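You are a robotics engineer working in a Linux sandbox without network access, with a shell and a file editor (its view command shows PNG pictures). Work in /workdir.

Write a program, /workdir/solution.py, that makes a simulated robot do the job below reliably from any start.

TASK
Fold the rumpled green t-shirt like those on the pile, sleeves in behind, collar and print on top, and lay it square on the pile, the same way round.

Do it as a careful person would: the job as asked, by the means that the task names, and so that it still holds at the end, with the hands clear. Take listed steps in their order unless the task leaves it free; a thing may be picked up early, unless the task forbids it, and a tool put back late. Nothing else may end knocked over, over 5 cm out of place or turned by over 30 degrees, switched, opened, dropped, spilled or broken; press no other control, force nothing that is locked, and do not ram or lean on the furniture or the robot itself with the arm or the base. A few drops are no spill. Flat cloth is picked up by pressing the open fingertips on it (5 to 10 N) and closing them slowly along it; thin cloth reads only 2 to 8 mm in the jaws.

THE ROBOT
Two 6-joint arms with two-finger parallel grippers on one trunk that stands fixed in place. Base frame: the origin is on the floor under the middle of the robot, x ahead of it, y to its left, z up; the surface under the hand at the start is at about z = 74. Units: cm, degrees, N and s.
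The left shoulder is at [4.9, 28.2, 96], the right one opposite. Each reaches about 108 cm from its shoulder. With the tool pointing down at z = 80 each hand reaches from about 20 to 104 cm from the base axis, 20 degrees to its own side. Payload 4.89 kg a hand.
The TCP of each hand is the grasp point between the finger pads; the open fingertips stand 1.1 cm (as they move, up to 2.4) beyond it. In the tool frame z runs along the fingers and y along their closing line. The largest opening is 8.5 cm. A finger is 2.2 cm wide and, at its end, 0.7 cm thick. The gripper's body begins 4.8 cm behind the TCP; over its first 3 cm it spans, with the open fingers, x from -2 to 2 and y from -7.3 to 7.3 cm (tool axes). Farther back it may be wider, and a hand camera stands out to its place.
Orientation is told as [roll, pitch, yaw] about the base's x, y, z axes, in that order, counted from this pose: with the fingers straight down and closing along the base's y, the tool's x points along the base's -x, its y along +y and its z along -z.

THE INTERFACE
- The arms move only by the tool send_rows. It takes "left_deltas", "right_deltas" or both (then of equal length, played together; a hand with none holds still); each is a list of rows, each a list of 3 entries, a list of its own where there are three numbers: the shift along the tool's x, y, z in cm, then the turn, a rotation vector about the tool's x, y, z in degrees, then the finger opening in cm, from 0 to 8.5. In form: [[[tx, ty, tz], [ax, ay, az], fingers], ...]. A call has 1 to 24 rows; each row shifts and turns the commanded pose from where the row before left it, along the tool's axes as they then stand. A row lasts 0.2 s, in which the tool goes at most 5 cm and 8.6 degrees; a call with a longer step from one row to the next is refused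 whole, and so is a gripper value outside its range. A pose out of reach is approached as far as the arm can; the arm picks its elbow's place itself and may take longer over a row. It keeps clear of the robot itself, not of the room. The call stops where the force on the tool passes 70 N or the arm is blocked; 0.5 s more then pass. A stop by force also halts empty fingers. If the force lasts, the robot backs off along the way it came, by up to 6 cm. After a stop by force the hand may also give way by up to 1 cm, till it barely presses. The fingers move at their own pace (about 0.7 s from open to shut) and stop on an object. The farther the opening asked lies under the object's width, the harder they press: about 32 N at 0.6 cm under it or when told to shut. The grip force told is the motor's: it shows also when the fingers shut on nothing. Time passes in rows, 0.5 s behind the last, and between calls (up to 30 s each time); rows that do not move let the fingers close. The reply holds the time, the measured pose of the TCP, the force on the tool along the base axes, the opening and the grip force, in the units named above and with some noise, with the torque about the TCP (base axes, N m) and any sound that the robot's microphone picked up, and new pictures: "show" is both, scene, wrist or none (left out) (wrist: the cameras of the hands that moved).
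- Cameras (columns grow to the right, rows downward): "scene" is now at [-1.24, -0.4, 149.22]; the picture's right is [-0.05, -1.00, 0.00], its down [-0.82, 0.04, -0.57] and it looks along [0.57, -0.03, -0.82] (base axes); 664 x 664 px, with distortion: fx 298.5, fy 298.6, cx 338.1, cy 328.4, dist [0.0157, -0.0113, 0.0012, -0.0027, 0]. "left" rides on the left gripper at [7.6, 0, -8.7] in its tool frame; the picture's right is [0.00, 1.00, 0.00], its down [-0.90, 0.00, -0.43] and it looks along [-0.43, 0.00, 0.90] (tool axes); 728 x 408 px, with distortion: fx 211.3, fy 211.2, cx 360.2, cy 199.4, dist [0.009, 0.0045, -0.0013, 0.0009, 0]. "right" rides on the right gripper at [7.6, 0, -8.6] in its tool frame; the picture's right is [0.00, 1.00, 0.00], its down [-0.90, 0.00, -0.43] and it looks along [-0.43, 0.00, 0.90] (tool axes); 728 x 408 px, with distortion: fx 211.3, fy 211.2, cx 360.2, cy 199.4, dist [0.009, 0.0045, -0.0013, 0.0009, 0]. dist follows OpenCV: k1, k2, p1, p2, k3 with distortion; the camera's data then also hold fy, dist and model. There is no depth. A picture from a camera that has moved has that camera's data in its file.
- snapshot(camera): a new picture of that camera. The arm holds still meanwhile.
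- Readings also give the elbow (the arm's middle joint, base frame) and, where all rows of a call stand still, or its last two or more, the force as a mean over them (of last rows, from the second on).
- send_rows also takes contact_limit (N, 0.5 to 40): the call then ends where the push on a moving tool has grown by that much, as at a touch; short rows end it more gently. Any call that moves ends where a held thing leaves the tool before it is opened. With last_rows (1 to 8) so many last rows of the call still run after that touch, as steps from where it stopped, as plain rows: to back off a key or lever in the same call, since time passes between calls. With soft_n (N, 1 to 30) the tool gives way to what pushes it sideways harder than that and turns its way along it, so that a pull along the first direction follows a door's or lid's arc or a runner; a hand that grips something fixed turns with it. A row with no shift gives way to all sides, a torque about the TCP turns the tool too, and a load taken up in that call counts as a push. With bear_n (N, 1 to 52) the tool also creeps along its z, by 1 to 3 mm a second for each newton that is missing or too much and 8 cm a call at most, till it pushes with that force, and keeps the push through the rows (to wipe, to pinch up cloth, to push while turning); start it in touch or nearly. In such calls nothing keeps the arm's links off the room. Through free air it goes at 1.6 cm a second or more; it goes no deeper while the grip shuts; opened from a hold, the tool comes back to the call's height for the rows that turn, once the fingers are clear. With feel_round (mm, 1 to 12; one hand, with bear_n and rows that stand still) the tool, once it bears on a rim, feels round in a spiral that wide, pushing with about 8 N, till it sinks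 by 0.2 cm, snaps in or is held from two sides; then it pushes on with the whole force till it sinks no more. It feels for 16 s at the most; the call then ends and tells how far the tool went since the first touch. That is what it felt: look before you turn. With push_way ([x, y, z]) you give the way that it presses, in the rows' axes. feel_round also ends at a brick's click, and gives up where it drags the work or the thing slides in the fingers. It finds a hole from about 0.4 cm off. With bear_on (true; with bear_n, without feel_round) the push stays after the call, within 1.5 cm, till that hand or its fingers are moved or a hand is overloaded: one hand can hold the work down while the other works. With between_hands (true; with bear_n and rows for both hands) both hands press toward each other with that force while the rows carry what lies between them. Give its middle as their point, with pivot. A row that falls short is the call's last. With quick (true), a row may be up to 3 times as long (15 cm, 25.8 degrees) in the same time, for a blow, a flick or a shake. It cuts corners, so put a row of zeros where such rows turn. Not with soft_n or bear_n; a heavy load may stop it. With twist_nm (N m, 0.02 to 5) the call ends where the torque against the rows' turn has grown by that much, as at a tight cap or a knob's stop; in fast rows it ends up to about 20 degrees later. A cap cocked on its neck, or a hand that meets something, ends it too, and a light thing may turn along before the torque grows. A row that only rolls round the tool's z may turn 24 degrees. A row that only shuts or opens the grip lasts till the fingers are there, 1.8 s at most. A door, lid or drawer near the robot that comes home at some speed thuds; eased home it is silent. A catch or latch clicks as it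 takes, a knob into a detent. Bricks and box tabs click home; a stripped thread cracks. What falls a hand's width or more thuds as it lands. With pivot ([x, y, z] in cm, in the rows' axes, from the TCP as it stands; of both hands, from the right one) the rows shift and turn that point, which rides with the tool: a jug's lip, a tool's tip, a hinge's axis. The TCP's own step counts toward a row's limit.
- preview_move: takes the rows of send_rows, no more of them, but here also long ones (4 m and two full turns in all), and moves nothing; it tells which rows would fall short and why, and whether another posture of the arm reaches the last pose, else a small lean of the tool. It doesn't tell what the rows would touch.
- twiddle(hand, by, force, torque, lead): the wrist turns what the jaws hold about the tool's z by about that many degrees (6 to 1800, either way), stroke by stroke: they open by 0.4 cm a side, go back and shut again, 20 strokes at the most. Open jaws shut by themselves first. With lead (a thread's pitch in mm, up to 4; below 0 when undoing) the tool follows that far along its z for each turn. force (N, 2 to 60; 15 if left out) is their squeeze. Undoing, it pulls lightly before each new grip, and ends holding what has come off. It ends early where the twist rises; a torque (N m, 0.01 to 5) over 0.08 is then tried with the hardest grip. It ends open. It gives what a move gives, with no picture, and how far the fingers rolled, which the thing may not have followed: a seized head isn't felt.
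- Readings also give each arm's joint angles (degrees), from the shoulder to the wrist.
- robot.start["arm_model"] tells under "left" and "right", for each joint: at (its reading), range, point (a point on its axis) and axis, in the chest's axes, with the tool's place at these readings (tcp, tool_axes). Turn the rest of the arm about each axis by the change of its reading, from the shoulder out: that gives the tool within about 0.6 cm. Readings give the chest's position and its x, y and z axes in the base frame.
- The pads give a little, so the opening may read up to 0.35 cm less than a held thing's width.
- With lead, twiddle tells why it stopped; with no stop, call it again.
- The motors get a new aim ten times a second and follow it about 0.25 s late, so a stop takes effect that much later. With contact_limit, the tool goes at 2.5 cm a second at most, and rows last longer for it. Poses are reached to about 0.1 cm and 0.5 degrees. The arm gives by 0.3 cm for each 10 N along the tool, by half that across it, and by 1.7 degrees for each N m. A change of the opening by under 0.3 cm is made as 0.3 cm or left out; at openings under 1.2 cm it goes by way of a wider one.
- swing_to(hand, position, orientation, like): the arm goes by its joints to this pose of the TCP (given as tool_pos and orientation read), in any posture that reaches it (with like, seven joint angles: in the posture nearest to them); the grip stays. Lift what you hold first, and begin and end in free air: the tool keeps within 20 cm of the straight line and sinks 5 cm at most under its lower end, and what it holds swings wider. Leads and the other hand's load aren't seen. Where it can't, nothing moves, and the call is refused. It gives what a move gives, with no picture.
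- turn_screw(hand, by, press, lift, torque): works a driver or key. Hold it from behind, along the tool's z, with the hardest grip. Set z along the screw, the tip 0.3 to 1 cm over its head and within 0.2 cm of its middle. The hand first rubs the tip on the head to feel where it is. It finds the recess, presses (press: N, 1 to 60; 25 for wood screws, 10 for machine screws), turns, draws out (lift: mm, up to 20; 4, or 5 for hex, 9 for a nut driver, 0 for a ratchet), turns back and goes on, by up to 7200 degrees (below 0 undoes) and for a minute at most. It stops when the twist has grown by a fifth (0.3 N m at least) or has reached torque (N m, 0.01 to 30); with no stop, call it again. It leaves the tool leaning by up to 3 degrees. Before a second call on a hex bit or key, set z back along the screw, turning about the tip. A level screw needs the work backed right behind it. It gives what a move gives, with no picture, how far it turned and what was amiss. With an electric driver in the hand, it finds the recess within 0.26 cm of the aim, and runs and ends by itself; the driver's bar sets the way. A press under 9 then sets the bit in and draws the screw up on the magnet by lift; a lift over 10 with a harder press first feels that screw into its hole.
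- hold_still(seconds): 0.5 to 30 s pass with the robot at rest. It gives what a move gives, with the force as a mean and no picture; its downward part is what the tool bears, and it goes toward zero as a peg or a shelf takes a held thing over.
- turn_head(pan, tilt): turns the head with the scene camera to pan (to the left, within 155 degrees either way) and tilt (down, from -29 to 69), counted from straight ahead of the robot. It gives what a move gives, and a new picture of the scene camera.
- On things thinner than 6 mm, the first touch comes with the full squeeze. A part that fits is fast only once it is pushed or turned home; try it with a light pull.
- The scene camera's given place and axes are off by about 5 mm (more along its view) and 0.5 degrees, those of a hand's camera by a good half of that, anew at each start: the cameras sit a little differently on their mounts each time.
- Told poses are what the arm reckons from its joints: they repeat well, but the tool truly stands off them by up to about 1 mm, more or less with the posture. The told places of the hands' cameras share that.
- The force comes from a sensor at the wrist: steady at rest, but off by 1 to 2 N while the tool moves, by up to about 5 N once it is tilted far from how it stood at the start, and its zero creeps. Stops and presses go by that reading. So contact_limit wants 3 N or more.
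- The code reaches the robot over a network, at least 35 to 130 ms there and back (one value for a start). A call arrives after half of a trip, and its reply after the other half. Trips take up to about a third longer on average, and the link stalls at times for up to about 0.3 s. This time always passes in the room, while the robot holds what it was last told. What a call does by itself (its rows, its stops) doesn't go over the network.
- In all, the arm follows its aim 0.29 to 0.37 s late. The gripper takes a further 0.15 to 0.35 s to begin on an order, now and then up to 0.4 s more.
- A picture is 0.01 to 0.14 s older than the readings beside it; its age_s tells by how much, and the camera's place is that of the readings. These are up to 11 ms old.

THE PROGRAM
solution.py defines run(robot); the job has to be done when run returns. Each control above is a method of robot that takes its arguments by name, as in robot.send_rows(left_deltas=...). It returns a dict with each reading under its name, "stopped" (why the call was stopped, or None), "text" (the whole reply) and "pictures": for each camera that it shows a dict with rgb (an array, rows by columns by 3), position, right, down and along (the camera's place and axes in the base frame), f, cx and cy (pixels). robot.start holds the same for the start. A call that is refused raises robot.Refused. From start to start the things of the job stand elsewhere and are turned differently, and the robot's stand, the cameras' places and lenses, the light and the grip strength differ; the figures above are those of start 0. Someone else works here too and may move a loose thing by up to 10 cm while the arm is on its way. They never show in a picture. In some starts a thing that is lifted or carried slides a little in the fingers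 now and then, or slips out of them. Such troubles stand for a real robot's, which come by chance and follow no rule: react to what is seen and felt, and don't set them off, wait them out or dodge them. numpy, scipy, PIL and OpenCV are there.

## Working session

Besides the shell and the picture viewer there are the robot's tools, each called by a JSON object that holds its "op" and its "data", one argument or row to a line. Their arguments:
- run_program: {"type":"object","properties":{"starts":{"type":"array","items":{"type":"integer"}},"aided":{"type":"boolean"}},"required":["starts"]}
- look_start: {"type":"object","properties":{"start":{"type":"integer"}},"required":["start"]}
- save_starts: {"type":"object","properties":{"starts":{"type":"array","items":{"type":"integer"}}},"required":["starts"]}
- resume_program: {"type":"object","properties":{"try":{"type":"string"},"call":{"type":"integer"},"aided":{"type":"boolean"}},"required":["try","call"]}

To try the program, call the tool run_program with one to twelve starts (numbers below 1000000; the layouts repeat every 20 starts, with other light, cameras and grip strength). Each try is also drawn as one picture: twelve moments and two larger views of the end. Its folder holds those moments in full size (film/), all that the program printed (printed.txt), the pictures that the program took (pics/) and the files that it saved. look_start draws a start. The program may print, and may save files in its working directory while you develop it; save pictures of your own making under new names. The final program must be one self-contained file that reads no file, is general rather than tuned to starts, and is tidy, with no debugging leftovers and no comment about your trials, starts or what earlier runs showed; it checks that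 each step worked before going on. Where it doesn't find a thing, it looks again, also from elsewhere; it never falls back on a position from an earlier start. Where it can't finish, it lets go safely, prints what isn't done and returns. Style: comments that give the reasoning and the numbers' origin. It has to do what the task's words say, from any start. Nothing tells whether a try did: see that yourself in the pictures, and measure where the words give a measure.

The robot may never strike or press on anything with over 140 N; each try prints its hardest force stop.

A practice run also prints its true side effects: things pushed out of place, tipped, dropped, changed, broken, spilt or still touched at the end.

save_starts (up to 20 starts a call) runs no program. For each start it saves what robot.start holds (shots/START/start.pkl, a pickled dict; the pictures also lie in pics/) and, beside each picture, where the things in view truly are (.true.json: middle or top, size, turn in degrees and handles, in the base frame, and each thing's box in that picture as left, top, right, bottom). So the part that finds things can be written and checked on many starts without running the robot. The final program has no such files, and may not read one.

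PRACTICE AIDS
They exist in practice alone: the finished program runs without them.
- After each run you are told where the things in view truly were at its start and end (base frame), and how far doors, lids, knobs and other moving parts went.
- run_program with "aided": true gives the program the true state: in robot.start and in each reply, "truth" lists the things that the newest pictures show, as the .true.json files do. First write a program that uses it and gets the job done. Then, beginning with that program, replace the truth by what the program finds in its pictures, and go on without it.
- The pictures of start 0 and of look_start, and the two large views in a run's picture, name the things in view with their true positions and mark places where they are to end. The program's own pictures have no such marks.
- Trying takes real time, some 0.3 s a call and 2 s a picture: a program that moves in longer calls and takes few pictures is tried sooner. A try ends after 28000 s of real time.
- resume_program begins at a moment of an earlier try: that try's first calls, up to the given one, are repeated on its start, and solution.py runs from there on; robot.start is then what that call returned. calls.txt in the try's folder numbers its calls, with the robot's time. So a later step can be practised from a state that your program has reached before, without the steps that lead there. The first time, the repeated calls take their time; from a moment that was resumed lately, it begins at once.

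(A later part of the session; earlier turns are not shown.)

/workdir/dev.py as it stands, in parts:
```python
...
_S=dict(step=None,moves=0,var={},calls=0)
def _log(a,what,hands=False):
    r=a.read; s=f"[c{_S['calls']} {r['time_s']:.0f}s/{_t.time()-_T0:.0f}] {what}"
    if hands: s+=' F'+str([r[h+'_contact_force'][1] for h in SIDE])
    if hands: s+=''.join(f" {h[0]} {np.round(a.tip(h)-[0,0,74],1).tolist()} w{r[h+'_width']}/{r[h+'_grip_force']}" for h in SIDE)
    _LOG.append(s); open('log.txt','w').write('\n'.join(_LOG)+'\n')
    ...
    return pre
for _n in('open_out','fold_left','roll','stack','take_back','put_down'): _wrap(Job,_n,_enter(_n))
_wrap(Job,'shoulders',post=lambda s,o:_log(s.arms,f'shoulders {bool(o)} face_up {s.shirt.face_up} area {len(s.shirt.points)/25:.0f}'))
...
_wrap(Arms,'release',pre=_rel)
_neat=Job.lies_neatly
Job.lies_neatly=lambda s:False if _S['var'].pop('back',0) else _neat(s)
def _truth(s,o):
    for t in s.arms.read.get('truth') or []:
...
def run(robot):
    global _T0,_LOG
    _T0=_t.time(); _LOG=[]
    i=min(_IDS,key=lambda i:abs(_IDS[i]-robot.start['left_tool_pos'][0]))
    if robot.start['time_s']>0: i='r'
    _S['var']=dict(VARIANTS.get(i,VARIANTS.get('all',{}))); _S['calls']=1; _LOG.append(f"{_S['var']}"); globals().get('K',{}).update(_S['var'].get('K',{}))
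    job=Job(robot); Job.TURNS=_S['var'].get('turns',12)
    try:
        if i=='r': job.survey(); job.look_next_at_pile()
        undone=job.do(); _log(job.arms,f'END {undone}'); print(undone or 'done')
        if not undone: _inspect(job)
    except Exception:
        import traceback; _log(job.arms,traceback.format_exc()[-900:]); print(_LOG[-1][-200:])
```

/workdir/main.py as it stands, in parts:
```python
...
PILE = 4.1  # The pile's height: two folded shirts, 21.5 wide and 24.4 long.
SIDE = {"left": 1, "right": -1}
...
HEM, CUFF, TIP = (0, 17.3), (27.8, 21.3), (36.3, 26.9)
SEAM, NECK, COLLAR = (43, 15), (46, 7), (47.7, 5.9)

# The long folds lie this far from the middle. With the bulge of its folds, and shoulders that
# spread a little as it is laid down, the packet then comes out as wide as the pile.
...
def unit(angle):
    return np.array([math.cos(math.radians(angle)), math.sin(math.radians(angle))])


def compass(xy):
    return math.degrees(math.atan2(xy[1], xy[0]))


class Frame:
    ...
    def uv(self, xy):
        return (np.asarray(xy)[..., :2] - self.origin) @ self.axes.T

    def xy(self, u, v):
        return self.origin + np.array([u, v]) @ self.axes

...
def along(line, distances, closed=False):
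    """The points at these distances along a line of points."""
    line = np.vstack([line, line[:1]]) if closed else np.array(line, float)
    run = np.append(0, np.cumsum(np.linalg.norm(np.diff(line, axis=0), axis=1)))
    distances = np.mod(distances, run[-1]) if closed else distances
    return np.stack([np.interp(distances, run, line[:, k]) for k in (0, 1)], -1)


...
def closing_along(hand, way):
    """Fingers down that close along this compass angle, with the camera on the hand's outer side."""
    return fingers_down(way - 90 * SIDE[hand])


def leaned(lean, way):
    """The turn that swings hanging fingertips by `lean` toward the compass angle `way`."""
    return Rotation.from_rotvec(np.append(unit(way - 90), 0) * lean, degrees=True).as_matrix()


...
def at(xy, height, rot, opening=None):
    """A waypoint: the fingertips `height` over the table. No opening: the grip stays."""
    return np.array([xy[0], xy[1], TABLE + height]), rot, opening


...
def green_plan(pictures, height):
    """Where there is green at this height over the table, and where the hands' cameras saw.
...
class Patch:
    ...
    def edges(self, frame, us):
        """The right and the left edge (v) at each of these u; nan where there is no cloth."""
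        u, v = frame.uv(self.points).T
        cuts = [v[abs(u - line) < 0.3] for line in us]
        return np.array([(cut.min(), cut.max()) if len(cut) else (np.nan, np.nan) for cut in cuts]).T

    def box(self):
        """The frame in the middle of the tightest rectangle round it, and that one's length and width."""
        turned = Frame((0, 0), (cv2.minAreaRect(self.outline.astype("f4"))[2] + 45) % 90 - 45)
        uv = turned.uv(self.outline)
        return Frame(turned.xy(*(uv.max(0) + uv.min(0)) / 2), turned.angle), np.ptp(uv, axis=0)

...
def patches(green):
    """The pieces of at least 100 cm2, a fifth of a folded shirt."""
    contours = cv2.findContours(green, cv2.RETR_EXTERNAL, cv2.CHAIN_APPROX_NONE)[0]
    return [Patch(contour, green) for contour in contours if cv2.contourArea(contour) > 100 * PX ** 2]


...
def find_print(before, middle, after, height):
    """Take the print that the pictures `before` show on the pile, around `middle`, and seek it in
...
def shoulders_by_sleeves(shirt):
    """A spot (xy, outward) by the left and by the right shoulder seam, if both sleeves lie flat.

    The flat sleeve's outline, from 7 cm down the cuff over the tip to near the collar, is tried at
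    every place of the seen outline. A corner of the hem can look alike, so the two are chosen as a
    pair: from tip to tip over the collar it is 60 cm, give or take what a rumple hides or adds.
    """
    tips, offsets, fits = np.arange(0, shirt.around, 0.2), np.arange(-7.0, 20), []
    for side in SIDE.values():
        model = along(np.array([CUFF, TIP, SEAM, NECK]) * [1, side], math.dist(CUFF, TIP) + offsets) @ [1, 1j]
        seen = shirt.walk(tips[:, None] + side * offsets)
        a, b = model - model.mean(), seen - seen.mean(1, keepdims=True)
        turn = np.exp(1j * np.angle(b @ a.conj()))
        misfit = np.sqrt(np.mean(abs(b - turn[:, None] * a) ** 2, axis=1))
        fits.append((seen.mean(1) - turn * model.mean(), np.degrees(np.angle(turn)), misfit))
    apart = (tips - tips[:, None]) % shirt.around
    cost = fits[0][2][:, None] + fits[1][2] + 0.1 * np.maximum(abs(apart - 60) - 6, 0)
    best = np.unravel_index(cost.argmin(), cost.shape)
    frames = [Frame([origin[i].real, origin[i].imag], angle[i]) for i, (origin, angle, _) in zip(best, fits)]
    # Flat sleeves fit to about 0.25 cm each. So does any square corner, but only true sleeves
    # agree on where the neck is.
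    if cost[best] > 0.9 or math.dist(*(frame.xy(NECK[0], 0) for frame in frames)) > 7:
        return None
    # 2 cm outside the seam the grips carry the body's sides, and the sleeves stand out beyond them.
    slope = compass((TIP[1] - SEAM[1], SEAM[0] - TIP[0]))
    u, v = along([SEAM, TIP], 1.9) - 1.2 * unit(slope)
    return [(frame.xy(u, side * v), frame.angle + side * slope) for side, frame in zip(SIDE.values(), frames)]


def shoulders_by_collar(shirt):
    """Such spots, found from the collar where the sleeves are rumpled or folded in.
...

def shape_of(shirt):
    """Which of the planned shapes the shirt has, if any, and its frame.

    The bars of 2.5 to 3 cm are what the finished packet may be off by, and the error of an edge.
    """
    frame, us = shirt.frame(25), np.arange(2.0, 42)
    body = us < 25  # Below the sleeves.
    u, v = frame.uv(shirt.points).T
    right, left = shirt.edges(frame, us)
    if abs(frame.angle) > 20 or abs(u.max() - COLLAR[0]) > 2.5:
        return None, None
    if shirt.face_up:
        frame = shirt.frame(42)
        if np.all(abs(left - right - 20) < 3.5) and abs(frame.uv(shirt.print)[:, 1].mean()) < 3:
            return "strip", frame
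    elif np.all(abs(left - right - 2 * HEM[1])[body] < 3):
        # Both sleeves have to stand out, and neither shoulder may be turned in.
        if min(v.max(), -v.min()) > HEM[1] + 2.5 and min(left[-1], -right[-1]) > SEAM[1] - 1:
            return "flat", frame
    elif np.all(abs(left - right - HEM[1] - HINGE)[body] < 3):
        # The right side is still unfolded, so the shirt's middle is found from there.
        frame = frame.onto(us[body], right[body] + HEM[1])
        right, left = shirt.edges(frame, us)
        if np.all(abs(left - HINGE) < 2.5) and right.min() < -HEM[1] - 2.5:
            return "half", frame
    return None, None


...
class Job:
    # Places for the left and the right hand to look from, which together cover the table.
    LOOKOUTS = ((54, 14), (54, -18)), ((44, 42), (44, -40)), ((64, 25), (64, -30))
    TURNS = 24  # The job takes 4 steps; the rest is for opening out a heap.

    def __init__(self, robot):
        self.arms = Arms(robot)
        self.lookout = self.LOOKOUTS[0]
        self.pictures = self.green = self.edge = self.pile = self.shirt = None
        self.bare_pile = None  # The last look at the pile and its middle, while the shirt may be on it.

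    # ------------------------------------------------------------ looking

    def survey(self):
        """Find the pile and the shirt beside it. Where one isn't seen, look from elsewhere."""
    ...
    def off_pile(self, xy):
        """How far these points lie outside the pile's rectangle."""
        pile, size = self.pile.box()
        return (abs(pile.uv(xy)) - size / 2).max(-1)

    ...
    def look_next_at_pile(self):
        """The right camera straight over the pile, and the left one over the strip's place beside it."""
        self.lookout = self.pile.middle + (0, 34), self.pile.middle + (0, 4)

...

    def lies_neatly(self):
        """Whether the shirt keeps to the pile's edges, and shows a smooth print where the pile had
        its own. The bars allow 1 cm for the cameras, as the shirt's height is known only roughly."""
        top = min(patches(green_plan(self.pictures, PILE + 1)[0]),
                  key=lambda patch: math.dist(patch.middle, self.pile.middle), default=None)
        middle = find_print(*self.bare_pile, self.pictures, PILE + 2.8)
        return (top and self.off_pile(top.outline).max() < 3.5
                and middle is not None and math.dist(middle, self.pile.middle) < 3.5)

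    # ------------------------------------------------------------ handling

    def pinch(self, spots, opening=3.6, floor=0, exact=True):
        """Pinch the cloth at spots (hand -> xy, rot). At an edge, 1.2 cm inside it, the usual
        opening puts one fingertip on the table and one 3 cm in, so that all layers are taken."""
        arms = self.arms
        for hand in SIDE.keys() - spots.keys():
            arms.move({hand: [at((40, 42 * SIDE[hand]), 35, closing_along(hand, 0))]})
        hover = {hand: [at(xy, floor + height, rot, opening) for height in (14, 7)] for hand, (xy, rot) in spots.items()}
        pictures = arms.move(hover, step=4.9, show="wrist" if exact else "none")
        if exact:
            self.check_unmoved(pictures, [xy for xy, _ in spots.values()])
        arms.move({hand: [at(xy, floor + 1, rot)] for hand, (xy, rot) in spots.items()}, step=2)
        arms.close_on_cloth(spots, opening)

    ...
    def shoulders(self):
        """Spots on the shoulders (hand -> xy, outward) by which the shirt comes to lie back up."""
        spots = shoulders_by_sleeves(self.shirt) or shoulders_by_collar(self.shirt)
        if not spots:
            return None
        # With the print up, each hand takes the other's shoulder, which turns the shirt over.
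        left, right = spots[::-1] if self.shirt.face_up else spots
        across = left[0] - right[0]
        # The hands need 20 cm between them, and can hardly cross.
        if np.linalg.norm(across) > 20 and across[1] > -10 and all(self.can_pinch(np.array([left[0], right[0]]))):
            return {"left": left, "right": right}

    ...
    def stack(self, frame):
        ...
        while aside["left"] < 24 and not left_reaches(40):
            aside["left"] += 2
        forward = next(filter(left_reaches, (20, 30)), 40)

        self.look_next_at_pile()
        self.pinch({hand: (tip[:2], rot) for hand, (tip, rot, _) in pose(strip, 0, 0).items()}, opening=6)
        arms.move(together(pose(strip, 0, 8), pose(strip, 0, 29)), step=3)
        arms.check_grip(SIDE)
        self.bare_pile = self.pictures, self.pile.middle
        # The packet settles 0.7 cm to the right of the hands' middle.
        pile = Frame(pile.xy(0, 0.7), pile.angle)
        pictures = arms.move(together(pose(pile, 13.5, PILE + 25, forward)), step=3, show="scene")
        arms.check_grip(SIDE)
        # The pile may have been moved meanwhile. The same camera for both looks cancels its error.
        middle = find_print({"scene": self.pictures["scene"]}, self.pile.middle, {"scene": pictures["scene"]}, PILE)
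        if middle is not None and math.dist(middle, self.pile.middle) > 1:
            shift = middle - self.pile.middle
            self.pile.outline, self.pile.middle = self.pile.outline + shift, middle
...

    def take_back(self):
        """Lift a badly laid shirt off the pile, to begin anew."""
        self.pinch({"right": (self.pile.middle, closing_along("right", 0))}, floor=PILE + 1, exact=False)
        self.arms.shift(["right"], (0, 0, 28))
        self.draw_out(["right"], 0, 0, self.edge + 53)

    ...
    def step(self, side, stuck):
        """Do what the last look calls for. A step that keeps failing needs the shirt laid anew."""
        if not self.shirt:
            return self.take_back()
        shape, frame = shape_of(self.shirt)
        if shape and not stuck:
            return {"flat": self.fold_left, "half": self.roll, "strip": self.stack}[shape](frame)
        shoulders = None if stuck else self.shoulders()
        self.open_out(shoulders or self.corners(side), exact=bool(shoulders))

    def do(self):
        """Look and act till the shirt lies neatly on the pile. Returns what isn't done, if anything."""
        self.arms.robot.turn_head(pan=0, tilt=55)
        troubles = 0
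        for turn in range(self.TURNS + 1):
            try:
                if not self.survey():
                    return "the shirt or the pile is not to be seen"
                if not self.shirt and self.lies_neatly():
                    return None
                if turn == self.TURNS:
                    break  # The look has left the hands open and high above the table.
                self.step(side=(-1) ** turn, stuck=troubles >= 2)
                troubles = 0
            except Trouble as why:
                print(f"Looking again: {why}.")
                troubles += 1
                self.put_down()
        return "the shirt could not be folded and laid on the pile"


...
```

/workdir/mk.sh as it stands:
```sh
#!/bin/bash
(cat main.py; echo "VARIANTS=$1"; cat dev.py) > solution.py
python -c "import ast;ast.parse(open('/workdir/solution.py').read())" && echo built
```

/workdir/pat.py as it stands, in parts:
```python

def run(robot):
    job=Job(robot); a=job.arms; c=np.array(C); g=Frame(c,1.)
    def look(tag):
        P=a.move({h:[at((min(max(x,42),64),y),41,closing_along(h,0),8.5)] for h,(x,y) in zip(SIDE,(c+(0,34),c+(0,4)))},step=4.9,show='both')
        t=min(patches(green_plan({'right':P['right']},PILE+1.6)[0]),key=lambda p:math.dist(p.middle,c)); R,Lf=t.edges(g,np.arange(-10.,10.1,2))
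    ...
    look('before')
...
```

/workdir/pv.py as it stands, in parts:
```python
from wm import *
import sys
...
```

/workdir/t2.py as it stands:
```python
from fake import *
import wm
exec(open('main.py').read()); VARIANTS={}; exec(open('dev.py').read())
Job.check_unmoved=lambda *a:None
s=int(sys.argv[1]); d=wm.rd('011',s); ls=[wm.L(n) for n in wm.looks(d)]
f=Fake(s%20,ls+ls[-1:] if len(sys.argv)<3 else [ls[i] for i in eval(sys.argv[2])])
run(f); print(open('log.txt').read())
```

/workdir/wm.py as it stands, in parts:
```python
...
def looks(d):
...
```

View /workdir/v/a.png

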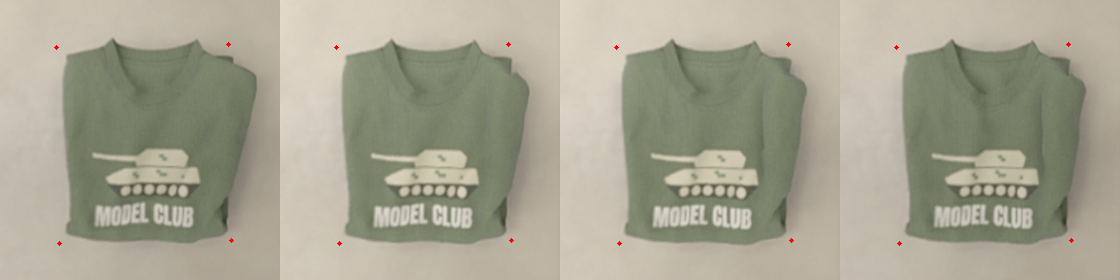

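```bash
cd /workdir && python pv.py 026 027; (cat main.py; echo "C=(48.4,-37.8); STEPS=[(['right'],27,10.5,0.0,5.),(['left'],0,9.8,0.5,5.)]"; cat pat.py) > solution.py
```

```text
(no output)
```

{"op": "resume_program", "data": {
  "try": "022_start115",
  "call": 41,
  "aided": true
}}

```text
start 115: the program crashed; ended at 133 s after 6 calls; force stops 0; side effects: none; picture: runs/028_start115/film.png
truly, at the start (base frame, cm): green t-shirt middle [53.0, 3.4, 74.9], its own corners (two of the hem, then the upper outer ends) [[41.3, 0.2, 74.2], [37.5, 21.8, 74.3], [75.8, 19.2, 74.2], [41.3, -14.0, 74.1]], the middle of its top edge [68.7, -9.0, 74.2], 68% lying open; folded green t-shirt middle [48.4, -37.8, 77.1], turned -89.0 degrees; folded green t-shirt middle [49.2, -37.3, 75.0], turned -91.0 degrees; box of size stickers middle [91.4, 41.5, 75.7], turned -97.0 degrees; box of swing tags middle [91.4, 54.5, 76.2], turned -86.0 degrees
truly, at the end (base frame, cm): green t-shirt middle [47.8, -37.6, 79.3], its own corners (two of the hem, then the upper outer ends) [[59.6, -34.2, 79.0], [59.4, -43.3, 79.3], [53.2, -37.5, 78.6], [54.2, -33.8, 79.1]], the middle of its top edge [59.9, -37.9, 78.8], 29% lying open; folded green t-shirt middle [48.4, -37.8, 77.1], turned -89.0 degrees; folded green t-shirt middle [49.2, -37.3, 75.0], turned -91.0 degrees
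before R [-9.4, -9.5, -9.7, -10.1, -10.8, -11.2, -11.8, -12.3, -12.5, -12.3, -10.2] L [11.0, 10.7, 10.7, 10.5, 10.4, 10.4, 10.4, 10.5, 10.5, 10.5, 10.4] [(81.9, [59.9, -37.9, 78.8])]
(['right'], 27, 10.5, 0.0, 5.0) R [-9.2, -9.5, -9.7, -10.1, -10.6, -10.8, -11.2, -11.5, -11.7, -11.3, -10.2] L [11.0, 10.7, 10.7, 10.5, 10.4, 10.6, 10.6, 10.5, 10.5, 10.5, 10.4] [(81.9, [59.9, -37.9, 78.8])]
Traceback (most recent call last):
  File "solution.py", line 795, in run
    a.move(together(pose(4 if len(hands)<2 else 10,PILE+16),pose(14.5,PILE+7),pose(14.5,PILE+h)))
    ~~~~~~^^^^^^^^^^^^^^^^^^^^^^^^^^^^^^^^^^^^^^^^^^^^^^^^^^^^^^^^^^^^^^^^^^^^^^^^^^^^^^^^^^^^^^^
  File "solution.py", line 205, in move
    raise Trouble("a hand fell short of its aim")
<run_path>.Trouble: a hand fell short of its aim
```

```bash
cd /workdir && python pv.py 026 027 028
```

```text
(no output)
```

View /workdir/v/a.png

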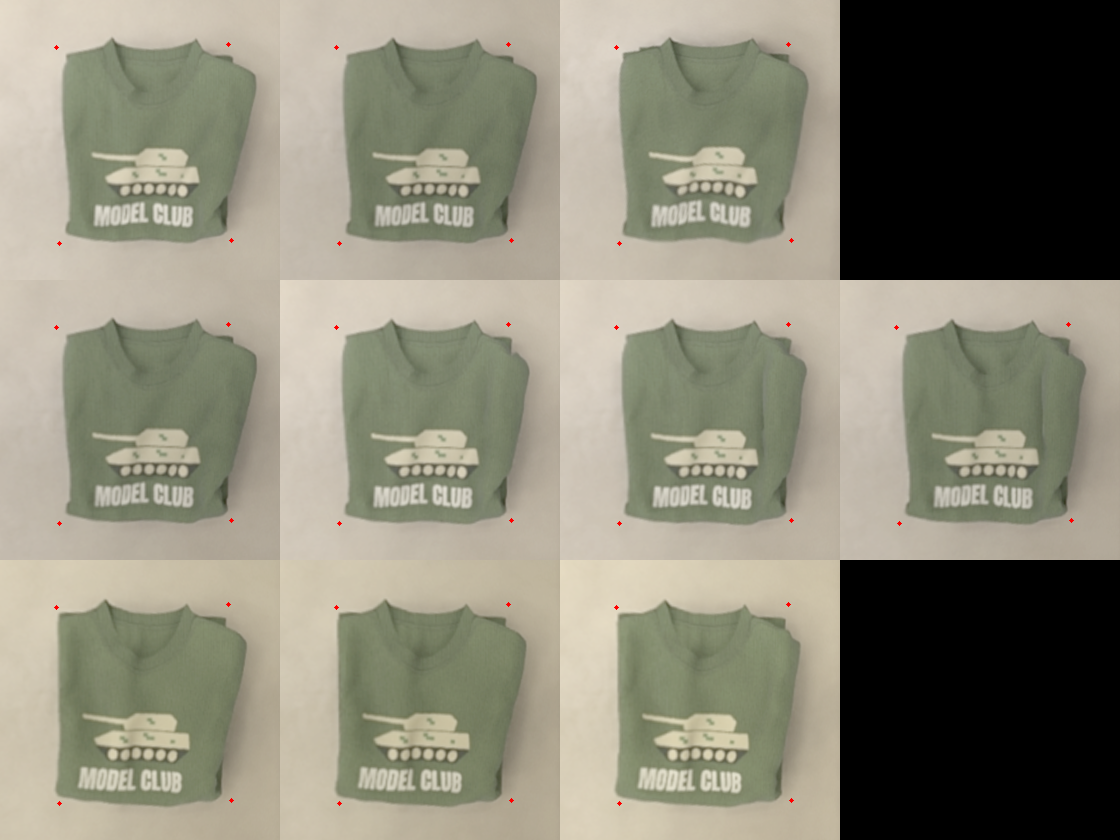

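```bash
cd /workdir && cp main.py main_v5.py && python - <<'E'
s=open('main.py').read()
def rep(a,b):
    global s
    assert s.count(a)==1,a
    s=s.replace(a,b)
rep('''def shape_of(shirt):''','''def shoulders_by_hem(shirt):
    """Such spots, found from the hem where just the body lies flat, with the hem toward the robot."""
    frame = shirt.frame(25)
    right, left = shirt.edges(frame, np.arange(2.0, 25))
    if not np.all(abs(left - right - 2 * HEM[1]) < 3):
        return None
    return [(frame.xy(shirt.top(frame, side * SEAM[1], 0.5) - 1.5, side * SEAM[1]), frame.angle + side * SLOPE)
            for side in SIDE.values()]


def shape_of(shirt):''')
rep('''    slope = compass((TIP[1] - SEAM[1], SEAM[0] - TIP[0]))
    u, v = along([SEAM, TIP], 1.9) - 1.2 * unit(slope)
    return [(frame.xy(u, side * v), frame.angle + side * slope) for''','''    u, v = along([SEAM, TIP], 1.9) - 1.2 * unit(SLOPE)
    return [(frame.xy(u, side * v), frame.angle + side * SLOPE) for''')
rep('''(46, 7), (47.7, 5.9)
''','''(46, 7), (47.7, 5.9)
SLOPE = math.degrees(math.atan2(SEAM[0] - TIP[0], TIP[1] - SEAM[1]))  # Of the sleeve's upper edge.
''')
rep('''    def box(self):''','''    def top(self, frame, line, within):
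        """The far edge (u) near this v."""
        u, v = frame.uv(self.points).T
        return u[abs(v - line) < within].max(initial=0)

    def box(self):''')
rep('''        # Both sleeves have to stand out, and neither shoulder may be turned in.
        if min(v.max(), -v.min()) > HEM[1] + 2.5 and min(left[-1], -right[-1]) > SEAM[1] - 1:
''','''        # Both sleeves have to stand out, and neither shoulder may be turned in. Nor may the collar,
        # whose points then stand about 1 cm beyond its middle.
        points = min(shirt.top(frame, side * COLLAR[1], 2.5) for side in SIDE.values()) - shirt.top(frame, 0, 1)
        if min(v.max(), -v.min()) > HEM[1] + 2.5 and min(left[-1], -right[-1]) > SEAM[1] - 1 and points > 0.1:
''')
rep('''shoulders_by_collar(self.shirt)
''','''shoulders_by_collar(self.shirt) or shoulders_by_hem(self.shirt)
''')
rep('''    def lies_neatly(self):
        """Whether the shirt keeps to the pile's edges, and shows a smooth print where the pile had
        its own. The bars allow 1 cm for the cameras, as the shirt's height is known only roughly."""
        top = min(patches(green_plan(self.pictures, PILE + 1)[0]),
                  key=lambda patch: math.dist(patch.middle, self.pile.middle), default=None)
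        middle = find_print(*self.bare_pile, self.pictures, PILE + 2.8)
        return (top and self.off_pile(top.outline).max() < 3.5
                and middle is not None and math.dist(middle, self.pile.middle) < 3.5)
''','''    def packet(self):
        """The shirt on the pile, if it shows a smooth print about where the pile had its own."""
        middle = find_print(*self.bare_pile, self.pictures, PILE + 2.8)
        if middle is not None and math.dist(middle, self.pile.middle) < 3.5:
            return min(patches(green_plan(self.pictures, PILE + 1.5)[0]),
                       key=lambda patch: math.dist(patch.middle, self.pile.middle), default=None)

    def bulges(self, packet):
        """The packet's sides (hand -> v) from which a shoulder stands out by more than 1 cm."""
        right, left = packet.edges(self.pile.box()[0], np.arange(-10.0, 9))
        return {hand: np.nanmedian(edge) for hand, edge in zip(SIDE, (left, right))
                if np.nanmax(SIDE[hand] * (edge[10:] - np.nanmedian(edge))) > 1}
''')
rep('''        for hand in SIDE.keys() - spots.keys():
            arms.move({hand: [at((40, 42 * SIDE[hand]), 35, closing_along(hand, 0))]})
''','''        self.make_room(spots)
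''')
rep('''    def pinch(self, spots,''','''    def make_room(self, working):
        for hand in SIDE.keys() - set(working):
            self.arms.move({hand: [at((40, 42 * SIDE[hand]), 35, closing_along(hand, 0))]})

    def pinch(self, spots,''')
rep('''    def take_back(self):''','''    def pat(self, hand, v):
        """Push a shoulder in line with the packet's side at this v. About half of the push stays.

        The fingertips, 2.2 cm wide, go just above the pile. A wall stands 22 cm to the right of its
        middle, so the right hand leans over the pile, which keeps its wrist and camera off the wall.
        """
        side, (pile, _) = SIDE[hand], self.pile.box()
        rot = leaned(30 if hand == "right" else 0, pile.angle - 90) @ closing_along(hand, pile.angle)
        over, above, beside, pushed = (at(pile.xy(5.5, side * out), PILE + height, rot, 5)
                                       for out, height in ((5, 16), (15.5, 7), (15.5, 0.5), (side * v + 0.6, 0.5)))
        self.make_room([hand])
        self.arms.move({hand: [over, above, beside]})
        self.arms.move({hand: [pushed]}, step=1)
        self.arms.move({hand: [beside, above, over]}, step=3)

    def take_back(self):''')
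rep('''        """Do what the last look calls for. A step that keeps failing needs the shirt laid anew."""
        if not self.shirt:
            return self.take_back()
''','''        """Do what the last look calls for. A step that keeps failing needs the shirt laid anew."""
''')
rep('''    def do(self):''','''    def finish(self):
        """With the shirt on the pile: whether it lies neatly. If not, pat it or else take it back."""
        packet = self.packet()
        bulges = self.bulges(packet) if packet else {}
        for hand in bulges.keys() - self.patted:
            self.patted.add(hand)
            self.pat(hand, bulges[hand])
            return False
        # 2.5 cm are allowed, and the pile's rounded edges make it look 0.5 cm smaller all round.
        if packet and self.off_pile(packet.outline).max() < 3:
            return True
        self.take_back()
        return False

    def do(self):''')
rep('''        for turn in range(self.TURNS + 1):
            try:
                if not self.survey():
                    return "the shirt or the pile is not to be seen"
                if not self.shirt and self.lies_neatly():
                    return None
                if turn == self.TURNS:
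                    break  # The look has left the hands open and high above the table.
                self.step(side=(-1) ** turn, stuck=troubles >= 2)
                troubles = 0
''','''        for turn in range(self.TURNS + 1):
            try:
                if not self.survey():
                    return "the shirt or the pile is not to be seen"
                if turn == self.TURNS:
                    break  # The look has left the hands open and high above the table.
                if self.shirt:
                    self.step(side=(-1) ** turn, stuck=troubles >= 2)
                elif self.finish():
                    return None
                troubles = 0
''')
rep('''while the shirt may be on it.
''','''while the shirt may be on it.
        self.patted = set()  # The hands that have patted it since.
''')
rep('''        self.bare_pile = self.pictures, self.pile.middle
''','''        self.bare_pile, self.patted = (self.pictures, self.pile.middle), set()
''')
rep("TURNS = 24  # The job takes 4 steps; the rest is for opening out a heap.","TURNS = 25  # The job takes 5 or 6 looks; the rest is for opening out a heap.")
open('main.py','w').write(s)
s=open('dev.py').read()
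rep('''_neat=Job.lies_neatly
Job.lies_neatly=lambda s:False if _S['var'].pop('back',0) else _neat(s)
''','''_pk=Job.packet
def _pk2(s):
    p=_pk(s)
    if p:
        R,L=p.edges(s.pile.box()[0],np.arange(-10.,9,2)); _log(s.arms,f'packet off {s.off_pile(p.outline).max():.1f} R {R.round(1).tolist()} L {L.round(1).tolist()} {s.bulges(p)}')
    return None if _S['var'].pop('back',0) else p
Job.packet=_pk2
_bl=Job.bulges
Job.bulges=lambda s,p:{h:np.nanmedian(e) for h,e in zip(SIDE,p.edges(s.pile.box()[0],np.arange(-10.0,9))[::-1])} if _S['var'].get('pat') else _bl(s,p)
''')
rep("'take_back','put_down')","'take_back','put_down','pat')")
rep("        if i=='r': job.survey(); job.look_next_at_pile()\n","        if i=='r' and _S['var'].get('strip'): job.survey(); job.look_next_at_pile()\n")
open('dev.py','w').write(s)
E
cat > x.py <<'E'
import sys,glob,re,os
from wm import *
from fin import pile_xy
exec(open('main.py').read())
from multiprocessing import Pool
class A:
    def move(s,*a,**k): return s.P
def one(d):
    s=int(d.split('start')[1]); ls=looks(d); out=f'{d[5:8]} {s:3d}'
    j=Job.__new__(Job); j.arms=A(); j.lookout=Job.LOOKOUTS[0]; j.pictures=j.green=j.edge=j.pile=j.shirt=j.bare_pile=None
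    for k,n in enumerate(ls[:5]):
        if k==4: j.bare_pile=j.pictures,j.pile.middle
        j.arms.P=L(n); j.survey()
        if j.shirt: out+=f' {shape_of(j.shirt)[0]}'+('/'+''.join('-+'[bool(f(j.shirt))] for f in(shoulders_by_sleeves,shoulders_by_collar,shoulders_by_hem)) if k<2 else '')
        else:
            p=j.packet(); out+=f' off {j.off_pile(p.outline).max():.1f} {({h:round(float(v),1) for h,v in j.bulges(p).items()})}' if p else ' NONE'
    return out
ds=sorted(sum((glob.glob(f'runs/{r}_*') for r in sys.argv[1:]),[]))
with Pool(2) as p: print('\n'.join(p.map(one,ds)))
E
python x.py 016 018 020 022 023
```

```text
016  60 None/++- flat/-++ half strip off 1.4 {'left': 10.0}
016  62 None/++- flat/-++ half strip off 1.0 {'right': -10.2}
016  63 None/++- flat/-++ half strip off 1.4 {'left': 10.8}
016  65 None/++- flat/-++ half strip off 1.4 {}
016  66 None/++- flat/-++ half strip off 1.6 {}
016  67 None/++- flat/-++ half strip off 1.8 {'right': -9.9}
016  70 None/++- flat/-++ half strip off 1.3 {}
016  73 None/++- flat/-++ half strip off 1.2 {}
016  74 None/++- flat/-++ half strip off 1.4 {}
016  76 None/++- flat/-++ half strip off 1.8 {}
016  77 None/++- flat/-++ half strip off 1.8 {}
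016  79 None/++- flat/-++ half strip off 1.4 {}
018  81 None/++- flat/-++ half strip off 1.4 {}
018  84 None/++- flat/-++ half strip off 2.0 {}
018  85 None/++- flat/-++ half strip off 1.2 {'right': -9.8}
018  88 None/++- flat/-++ half strip off 1.8 {}
018  89 None/++- flat/-++ half strip off 1.6 {}
018  90 None/++- flat/-++ half strip off 2.0 {}
018  91 None/++- flat/-++ half strip off 1.4 {}
018  92 None/++- flat/-++ half strip off 1.2 {}
018  94 None/++- flat/-++ half strip off 1.4 {'right': -10.0}
018  95 None/++- flat/-++ half strip off 1.4 {}
018  98 None/++- flat/-++ half strip off 1.4 {}
018  99 None/++- flat/-++ half strip off 1.0 {'right': -10.3}
020 100 None/++- flat/-++ half strip off 1.2 {}
020 101 None/++- flat/-++ half strip off 2.0 {}
020 102 None/++- flat/-++ half strip off 1.6 {}
020 103 None/++- flat/-++ half strip off 2.0 {'left': 10.9}
020 104 None/++- flat/-++ half strip off 1.4 {'right': -10.4}
020 105 None/++- flat/-++ half strip off 1.4 {}
020 106 None/++- flat/-++ half strip off 1.8 {}
020 107 None/++- flat/-++ half strip off 1.3 {}
020 108 None/++- flat/-++ half strip off 2.0 {}
020 109 None/++- flat/-++ half strip off 1.4 {}
020 110 None/++- flat/-++ half strip off 1.4 {'right': -10.6}
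020 111 None/++- flat/-++ half strip off 1.4 {}
022 112 None/++- flat/-++ half strip off 1.8 {'right': -11.1}
022 113 None/++- flat/-++ half strip off 1.8 {'left': 10.3}
022 114 None/++- flat/-++ half strip off 1.6 {'left': 10.9}
022 115 None/++- flat/-++ half strip off 2.0 {'right': -10.9}
022 116 None/++- flat/-++ half strip off 1.2 {}
022 117 None/++- flat/-++ half strip off 1.4 {}
022 118 None/++- flat/-++ half strip off 1.2 {}
022 119 None/++- flat/-++ half strip off 1.6 {}
022 120 None/++- flat/-++ half strip off 1.2 {}
022 123 None/++- flat/-++ half strip off 1.4 {}
022 126 None/++- flat/-++ half strip off 1.2 {}
022 131 None/++- flat/-++ half strip None
023 121 None/++- flat/-++ half strip off 1.8 {'right': -10.7}
023 122 None/++- flat/+++ half strip off 2.8 {'right': -11.4}
023 124 None/++- flat/-++ half strip off 1.0 {}
023 125 None/++- flat/-++ half strip off 1.0 {}
023 127 None/++- None/--+ half strip off 2.0 {'right': -11.2}
023 128 None/++- flat/-++ half strip off 1.4 {}
023 129 None/++- flat/+++ half strip off 1.8 {}
023 130 None/++- flat/-++ half strip off 1.0 {}
023 132 None/++- flat/-++ half strip off 1.4 {}
023 135 None/++- flat/-++ half strip off 1.4 {}
023 137 None/++- flat/-++ half strip off 2.0 {'left': 11.3}
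023 151 None/++- flat/-++ half strip off 1.0 {}
```

```bash
cd /workdir && grep -h '^VARIANTS' runs/019_*/solution.py | head -1; ./mk.sh "{'all':dict(pat=1)}"; for s in 51 29; do sed 's/VARIANTS={}/VARIANTS={"all":dict(pat=1)}/' t2.py > t3.py; python t3.py $s '[0,1,2,3,4,4,4,4]' > t2.out 2>&1; tail -12 t2.out | cut -c1-220; done; cat fake.py
```

```text
VARIANTS={0:dict(slip=('open_out',1,'l',0.9),snap=1),2:dict(slip=('open_out',3,'r',0.4),snap=1),5:dict(slip=('fold_left',1,'l',0.4)),7:dict(slip=('roll',1,'l',0.45),snap=1),10:dict(slip=('roll',1,'r',0.6),snap=1),13:dict(slip=('stack',1,'l',0.9),snap=1,turns=14),14:dict(slip=('stack',2,'lr',0.6),snap=1,turns=14),19:dict(slip=('stack',3,'r',0.3),snap=1,turns=14),3:dict(back=1,snap=1,turns=14)}
built
[c33 70s/3] pinched F[0.0, 0.0] l [61.0, -10.7, 0.5] w0.4/0.0 r [61.3, -21.6, 0.5] w0.4/0.0
print shift [-0.  0.]
print shift [1.4 0.4]
[c41 86s/5] packet off 1.2 R [-10.8, -10.8, -11.2, -11.6, -11.6, -11.2, -11.2, -11.0, -10.6, -10.2] L [9.4, 9.4, 9.6, 9.6, 9.8, 10.2, 10.2, 10.2, 10.2, 10.0] {'left': np.float64(10.000000000000597), 'right': np.float64(-
[c41 86s/5] PAT
print shift [1.4 0.4]
[c46 97s/5] packet off 1.2 R [-10.8, -10.8, -11.2, -11.6, -11.6, -11.2, -11.2, -11.0, -10.6, -10.2] L [9.4, 9.4, 9.6, 9.6, 9.8, 10.2, 10.2, 10.2, 10.2, 10.0] {'left': np.float64(10.000000000000597), 'right': np.float64(-
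[c46 97s/5] PAT
print shift [1.4 0.4]
[c51 110s/6] packet off 1.2 R [-10.8, -10.8, -11.2, -11.6, -11.6, -11.2, -11.2, -11.0, -10.6, -10.2] L [9.4, 9.4, 9.6, 9.6, 9.8, 10.2, 10.2, 10.2, 10.2, 10.0] {'left': np.float64(10.000000000000597), 'right': np.float64(
[c51 110s/6] END None

[c33 70s/3] pinched F[0.0, 0.0] l [52.0, -7.2, 0.5] w0.4/0.0 r [52.6, -15.8, 0.5] w0.4/0.1
print shift [0. 0.]
print shift [ 0.8 -0.4]
[c41 87s/4] packet off 1.6 R [-10.5, -10.5, -10.7, -10.9, -11.1, -11.3, -11.7, -12.1, -12.1, -11.7] L [8.5, 8.5, 8.5, 8.9, 9.1, 9.3, 9.9, 10.1, 10.1, 10.1] {'left': np.float64(9.100000000000726), 'right': np.float64(-11.
[c41 87s/4] PAT
print shift [ 0.8 -0.4]
[c46 97s/5] packet off 1.6 R [-10.5, -10.5, -10.7, -10.9, -11.1, -11.3, -11.7, -12.1, -12.1, -11.7] L [8.5, 8.5, 8.5, 8.9, 9.1, 9.3, 9.9, 10.1, 10.1, 10.1] {'left': np.float64(9.100000000000726), 'right': np.float64(-11.
[c46 97s/5] PAT
print shift [ 0.8 -0.4]
[c51 109s/6] packet off 1.6 R [-10.5, -10.5, -10.7, -10.9, -11.1, -11.3, -11.7, -12.1, -12.1, -11.7] L [8.5, 8.5, 8.5, 8.9, 9.1, 9.3, 9.9, 10.1, 10.1, 10.1] {'left': np.float64(9.100000000000726), 'right': np.float64(-11
[c51 109s/6] END None

"""Kinematic stand-in: plays the program against stored pictures, to catch slips in the code."""
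import sys,numpy as np,math
from scipy.spatial.transform import Rotation as Rot
from tools import *
import kin
DOWN=np.diag([-1.,1.,-1.])
class Fake:
    class Refused(Exception): pass
    def __init__(s,i,looks):
        s.start=start(i); s.r=dict(s.start); s.looks=looks; s.k=0; s.worst=99
        s.P={h:(np.array(s.r[h+'_tool_pos']),Rot.from_euler('xyz',s.r[h+'_orientation'],degrees=True).as_matrix()@DOWN) for h in('left','right')}
    def turn_head(s,**k): return s.r
    snapshot=turn_head
    def send_rows(s,left_deltas=None,right_deltas=None,show=None,**k):
        s.r["text"]=""; s.r["stopped"]=None
        tr={h:[s.P[h]]*25 for h in s.P}
        for h,rows in (('left',left_deltas),('right',right_deltas)):
            if not rows: continue
            tr[h]=[]
            assert 1<=len(rows)<=24,len(rows)
            p,R=s.P[h]
            for t,a,w in rows:
                assert np.linalg.norm(t)<=5 and np.linalg.norm(a)<=8.6 and 0<=w<=8.5 and type(w) in(float,int),(t,a,w)
                p=p+R@t; R=R@Rot.from_rotvec(a,degrees=True).as_matrix(); tr[h].append((p,R))
            s.P[h]=(p,R); s.r[h+'_tool_pos']=p.tolist(); s.r[h+'_orientation']=Rot.from_matrix(R@DOWN).as_euler('xyz',degrees=True).tolist(); s.r[h+"_width"]=max(w,.4)
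        s.r['time_s']+=.2*len(left_deltas or right_deltas)+.5
        n=len(left_deltas or right_deltas)
        for i in range(n-1,-1,-2)[::-1]: s.q=kin.check(*tr['left'][i],*tr['right'][i],f"{s.r['time_s']:.0f}.{i}",*getattr(s,'q',(None,None)))
        if show=='both' and s.r['left_width']>8:
            s.r['pictures']=s.looks[min(s.k,len(s.looks)-1)]; s.k+=1
        return dict(s.r)
```

```bash
cd /workdir && ./mk.sh "{0:dict(slip=('open_out',1,'l',0.9),turns=15),7:dict(slip=('roll',1,'l',0.45),turns=15),10:dict(slip=('roll',1,'r',0.6),turns=15),14:dict(slip=('stack',2,'lr',0.6),turns=17),19:dict(slip=('stack',3,'r',0.3),turns=17),3:dict(back=1,turns=17),8:dict(back=1,turns=17),11:dict(pat=1),6:dict(pat=1),13:dict(pat=1),5:dict(pat=1)}"
```

```text
built
```

{"op": "run_program", "data": {
  "starts": [0,7,10,14,19,3,8,11,6,13,5],
  "aided": true
}}

```text
start 0: the program ran to its end; ended at 201 s after 67 calls; force stops 0; side effects: none; picture: runs/029_start0/film.png
truly, at the start (base frame, cm): green t-shirt middle [45.2, -1.3, 74.9], its own corners (two of the hem, then the upper outer ends) [[35.3, -8.3, 74.2], [24.3, 10.7, 74.3], [61.2, 21.4, 74.2], [40.1, -21.7, 74.1]], the middle of its top edge [64.1, -7.5, 74.2], 69% lying open; folded green t-shirt middle [43.4, -37.8, 77.1], turned -89.0 degrees; folded green t-shirt middle [44.2, -37.3, 75.0], turned -91.0 degrees; box of collar cards middle [86.4, -20.5, 76.5], turned -87.0 degrees
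truly, at the end (base frame, cm): green t-shirt middle [42.3, -37.3, 79.4], its own corners (two of the hem, then the upper outer ends) [[52.5, -32.5, 78.9], [52.6, -43.4, 79.7], [48.6, -35.8, 80.5], [48.5, -37.2, 79.4]], the middle of its top edge [54.0, -37.5, 78.3], 28% lying open; folded green t-shirt middle [43.4, -37.8, 77.1], turned -89.0 degrees; folded green t-shirt middle [44.2, -37.3, 75.0], turned -91.0 degrees
done

start 7: the program ran to its end; ended at 253 s after 85 calls; force stops 0; side effects: none; picture: runs/029_start7/film.png
truly, at the start (base frame, cm): green t-shirt middle [52.6, -0.1, 74.9], its own corners (two of the hem, then the upper outer ends) [[42.7, -7.2, 74.2], [31.7, 11.8, 74.3], [68.4, 22.7, 74.2], [47.7, -20.5, 74.1]], the middle of its top edge [71.6, -6.2, 74.2], 68% lying open; folded green t-shirt middle [48.4, -37.8, 77.1], turned -89.0 degrees; folded green t-shirt middle [49.2, -37.3, 75.0], turned -91.0 degrees; box of size stickers middle [91.4, 41.5, 75.7], turned -97.0 degrees; box of collar cards middle [91.4, -20.5, 76.5], turned -87.0 degrees; box of shirt bags middle [91.4, -43.5, 76.0], turned -92.0 degrees
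truly, at the end (base frame, cm): green t-shirt middle [47.8, -38.0, 79.4], its own corners (two of the hem, then the upper outer ends) [[58.0, -32.9, 79.5], [58.9, -44.6, 79.6], [53.1, -35.8, 79.8], [54.6, -39.6, 78.8]], the middle of its top edge [59.6, -40.6, 78.9], 28% lying open; folded green t-shirt middle [48.4, -37.8, 77.1], turned -89.0 degrees; folded green t-shirt middle [49.2, -37.3, 75.0], turned -91.0 degrees
done

start 10: the program ran to its end; ended at 317 s after 105 calls; force stops 0; side effects: none; picture: runs/029_start10/film.png
truly, at the start (base frame, cm): green t-shirt middle [45.1, -6.5, 74.9], its own corners (two of the hem, then the upper outer ends) [[36.2, -14.7, 74.2], [22.9, 2.8, 74.3], [58.1, 18.0, 74.2], [42.7, -27.3, 74.1]], the middle of its top edge [64.7, -10.3, 74.2], 68% lying open; folded green t-shirt middle [43.4, -47.8, 77.1], turned -89.0 degrees; folded green t-shirt middle [44.2, -47.3, 75.0], turned -91.0 degrees; box of size stickers middle [86.4, 31.5, 75.7], turned -97.0 degrees; box of collar cards middle [86.4, -30.5, 76.5], turned -87.0 degrees; box of swing tags middle [86.4, 44.5, 76.2], turned -86.0 degrees
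truly, at the end (base frame, cm): green t-shirt middle [42.9, -47.5, 79.4], its own corners (two of the hem, then the upper outer ends) [[53.8, -42.6, 78.7], [51.9, -54.5, 79.0], [49.2, -49.4, 78.8], [47.7, -48.3, 79.1]], the middle of its top edge [55.3, -48.5, 78.2], 29% lying open; folded green t-shirt middle [43.4, -47.8, 77.1], turned -89.0 degrees; folded green t-shirt middle [44.2, -47.3, 75.0], turned -91.0 degrees
done

start 14: the program ran to its end; ended at 339 s after 112 calls; force stops 0; side effects: none; picture: runs/029_start14/film.png
truly, at the start (base frame, cm): green t-shirt middle [53.0, -0.4, 74.9], its own corners (two of the hem, then the upper outer ends) [[46.5, -10.7, 74.2], [29.1, 2.6, 74.3], [59.0, 26.7, 74.2], [56.2, -21.1, 74.1]], the middle of its top edge [72.9, 1.1, 74.2], 69% lying open; folded green t-shirt middle [43.4, -42.8, 77.1], turned -89.0 degrees; folded green t-shirt middle [44.2, -42.3, 75.0], turned -91.0 degrees; box of size stickers middle [86.4, 36.5, 75.7], turned -97.0 degrees; box of swing tags middle [86.4, 49.5, 76.2], turned -86.0 degrees; box of collar cards middle [86.4, -25.5, 76.5], turned -87.0 degrees
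truly, at the end (base frame, cm): green t-shirt middle [42.4, -42.4, 79.4], its own corners (two of the hem, then the upper outer ends) [[52.0, -38.8, 78.8], [52.9, -49.5, 79.2], [48.0, -42.0, 80.1], [47.5, -41.3, 78.6]], the middle of its top edge [54.3, -44.5, 78.3], 28% lying open; folded green t-shirt middle [43.4, -42.8, 77.1], turned -89.0 degrees; folded green t-shirt middle [44.2, -42.3, 75.0], turned -91.0 degrees
Looking again: the left hand holds no cloth.
done

start 19: the program ran to its end; ended at 490 s after 163 calls; force stops 0; side effects: none; picture: runs/029_start19/film.png
truly, at the start (base frame, cm): green t-shirt middle [57.3, 1.4, 74.9], its own corners (two of the hem, then the upper outer ends) [[45.6, -1.5, 74.2], [42.2, 20.2, 74.3], [80.4, 16.8, 74.2], [45.3, -15.8, 74.1]], the middle of its top edge [72.8, -11.3, 74.2], 68% lying open; folded green t-shirt middle [53.4, -42.8, 77.1], turned -89.0 degrees; folded green t-shirt middle [54.2, -42.3, 75.0], turned -91.0 degrees; box of size stickers middle [96.4, 36.5, 75.7], turned -97.0 degrees
truly, at the end (base frame, cm): green t-shirt middle [52.8, -42.2, 79.6], its own corners (two of the hem, then the upper outer ends) [[63.7, -39.0, 79.3], [63.4, -51.8, 79.2], [56.9, -38.7, 80.1], [56.1, -41.6, 78.6]], the middle of its top edge [64.4, -43.4, 78.6], 27% lying open; folded green t-shirt middle [53.4, -42.8, 77.1], turned -89.0 degrees; folded green t-shirt middle [54.2, -42.3, 75.0], turned -91.0 degrees
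done

start 3: the program ran to its end; ended at 566 s after 173 calls; force stops 0; side effects: none; picture: runs/029_start3/film.png
truly, at the start (base frame, cm): green t-shirt middle [56.3, 0.7, 74.9], its own corners (two of the hem, then the upper outer ends) [[47.2, -7.4, 74.2], [34.2, 10.4, 74.3], [69.6, 25.0, 74.2], [53.5, -20.1, 74.1]], the middle of its top edge [75.8, -3.4, 74.2], 68% lying open; folded green t-shirt middle [48.4, -42.8, 77.1], turned -89.0 degrees; folded green t-shirt middle [49.2, -42.3, 75.0], turned -91.0 degrees; box of shirt bags middle [91.4, -48.5, 76.0], turned -92.0 degrees; box of collar cards middle [91.4, -25.5, 76.5], turned -87.0 degrees
truly, at the end (base frame, cm): green t-shirt middle [54.0, 1.0, 74.6], its own corners (two of the hem, then the upper outer ends) [[26.6, -8.2, 75.6], [33.8, 19.1, 74.8], [72.6, 22.1, 74.6], [52.8, -21.5, 74.4]], the middle of its top edge [71.1, -4.5, 74.2], 84% lying open
the shirt could not be folded and laid on the pile

start 8: the program ran to its end; ended at 448 s after 144 calls; force stops 0; side effects: none; picture: runs/029_start8/film.png
truly, at the start (base frame, cm): green t-shirt middle [57.8, -10.2, 74.9], its own corners (two of the hem, then the upper outer ends) [[48.9, -18.5, 74.2], [35.5, -1.1, 74.3], [70.6, 14.3, 74.2], [55.6, -31.1, 74.1]], the middle of its top edge [77.5, -13.9, 74.2], 68% lying open; folded green t-shirt middle [53.4, -47.8, 77.1], turned -89.0 degrees; folded green t-shirt middle [54.2, -47.3, 75.0], turned -91.0 degrees
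truly, at the end (base frame, cm): green t-shirt middle [53.3, -47.5, 79.4], its own corners (two of the hem, then the upper outer ends) [[64.1, -41.6, 79.5], [64.8, -53.8, 78.9], [57.1, -43.8, 79.8], [59.7, -49.4, 78.8]], the middle of its top edge [65.2, -49.2, 78.5], 27% lying open; folded green t-shirt middle [53.4, -47.8, 77.1], turned -89.0 degrees; folded green t-shirt middle [54.2, -47.3, 75.0], turned -91.0 degrees
done

start 11: the program ran to its end; ended at 164 s after 53 calls; force stops 0; side effects: none; picture: runs/029_start11/film.png
truly, at the start (base frame, cm): green t-shirt middle [66.0, -5.3, 74.9], its own corners (two of the hem, then the upper outer ends) [[59.2, -15.4, 74.2], [42.2, -1.5, 74.3], [72.9, 21.5, 74.2], [68.5, -26.1, 74.1]], the middle of its top edge [86.0, -4.4, 74.2], 69% lying open; folded green t-shirt middle [58.4, -47.8, 77.1], turned -89.0 degrees; folded green t-shirt middle [59.2, -47.3, 75.0], turned -91.0 degrees
truly, at the end (base frame, cm): green t-shirt middle [57.5, -46.6, 79.4], its own corners (two of the hem, then the upper outer ends) [[69.3, -43.0, 79.1], [68.1, -51.8, 79.0], [63.3, -44.3, 80.5], [63.8, -46.6, 78.8]], the middle of its top edge [70.0, -45.8, 78.3], 28% lying open; folded green t-shirt middle [58.3, -47.4, 77.1], turned -88.0 degrees; folded green t-shirt middle [59.2, -47.1, 75.0], turned -91.0 degrees
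done

start 6: the program ran to its end; ended at 155 s after 53 calls; force stops 0; side effects: none; picture: runs/029_start6/film.png
truly, at the start (base frame, cm): green t-shirt middle [60.8, -4.6, 74.9], its own corners (two of the hem, then the upper outer ends) [[54.2, -14.8, 74.2], [37.0, -1.2, 74.3], [67.3, 22.4, 74.2], [63.7, -25.4, 74.1]], the middle of its top edge [80.8, -3.3, 74.2], 69% lying open; folded green t-shirt middle [53.4, -47.8, 77.1], turned -89.0 degrees; folded green t-shirt middle [54.2, -47.3, 75.0], turned -91.0 degrees
truly, at the end (base frame, cm): green t-shirt middle [52.9, -46.3, 79.3], its own corners (two of the hem, then the upper outer ends) [[64.2, -40.9, 78.6], [64.6, -51.5, 79.1], [58.2, -46.1, 79.1], [59.2, -44.3, 78.6]], the middle of its top edge [65.4, -45.3, 78.5], 28% lying open; folded green t-shirt middle [53.1, -47.1, 77.1], turned -86.0 degrees; folded green t-shirt middle [54.2, -46.9, 75.0], turned -90.0 degrees
done

start 13: the program ran to its end; ended at 159 s after 53 calls; force stops 0; side effects: none; picture: runs/029_start13/film.png
truly, at the start (base frame, cm): green t-shirt middle [54.1, 6.4, 74.9], its own corners (two of the hem, then the upper outer ends) [[45.0, -1.7, 74.2], [32.0, 16.0, 74.3], [67.3, 30.8, 74.2], [51.4, -14.4, 74.1]], the middle of its top edge [73.6, 2.4, 74.2], 68% lying open; box of collar cards middle [86.4, -20.5, 76.5], turned -87.0 degrees; folded green t-shirt middle [43.4, -37.8, 77.1], turned -89.0 degrees; folded green t-shirt middle [44.2, -37.3, 75.0], turned -91.0 degrees; box of shirt bags middle [86.4, -43.5, 76.0], turned -92.0 degrees; box of size stickers middle [86.4, 41.5, 75.7], turned -97.0 degrees
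truly, at the end (base frame, cm): green t-shirt middle [43.1, -37.0, 79.4], its own corners (two of the hem, then the upper outer ends) [[54.8, -34.3, 78.9], [54.8, -41.4, 79.1], [48.5, -33.9, 79.9], [48.6, -37.0, 78.6]], the middle of its top edge [54.9, -36.9, 78.9], 27% lying open; folded green t-shirt middle [43.2, -37.5, 77.1], turned -88.0 degrees; folded green t-shirt middle [44.1, -37.1, 75.0], turned -91.0 degrees
done

start 5: the program ran to its end; ended at 148 s after 51 calls; force stops 0; side effects: none; picture: runs/029_start5/film.png
truly, at the start (base frame, cm): green t-shirt middle [43.0, -4.2, 74.9], its own corners (two of the hem, then the upper outer ends) [[32.8, -10.7, 74.2], [22.8, 8.8, 74.3], [60.1, 17.7, 74.2], [37.1, -24.3, 74.1]], the middle of its top edge [61.7, -11.3, 74.2], 68% lying open; folded green t-shirt middle [43.4, -47.8, 77.1], turned -89.0 degrees; folded green t-shirt middle [44.2, -47.3, 75.0], turned -91.0 degrees
truly, at the end (base frame, cm): green t-shirt middle [43.3, -48.0, 79.3], its own corners (two of the hem, then the upper outer ends) [[54.7, -43.3, 78.9], [54.6, -52.1, 79.1], [48.5, -48.4, 79.4], [49.2, -46.5, 78.7]], the middle of its top edge [55.2, -49.3, 78.9], 28% lying open; folded green t-shirt middle [43.4, -47.8, 77.1], turned -89.0 degrees; folded green t-shirt middle [44.2, -47.3, 75.0], turned -91.0 degrees
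Looking again: a hand fell short of its aim.
done
```

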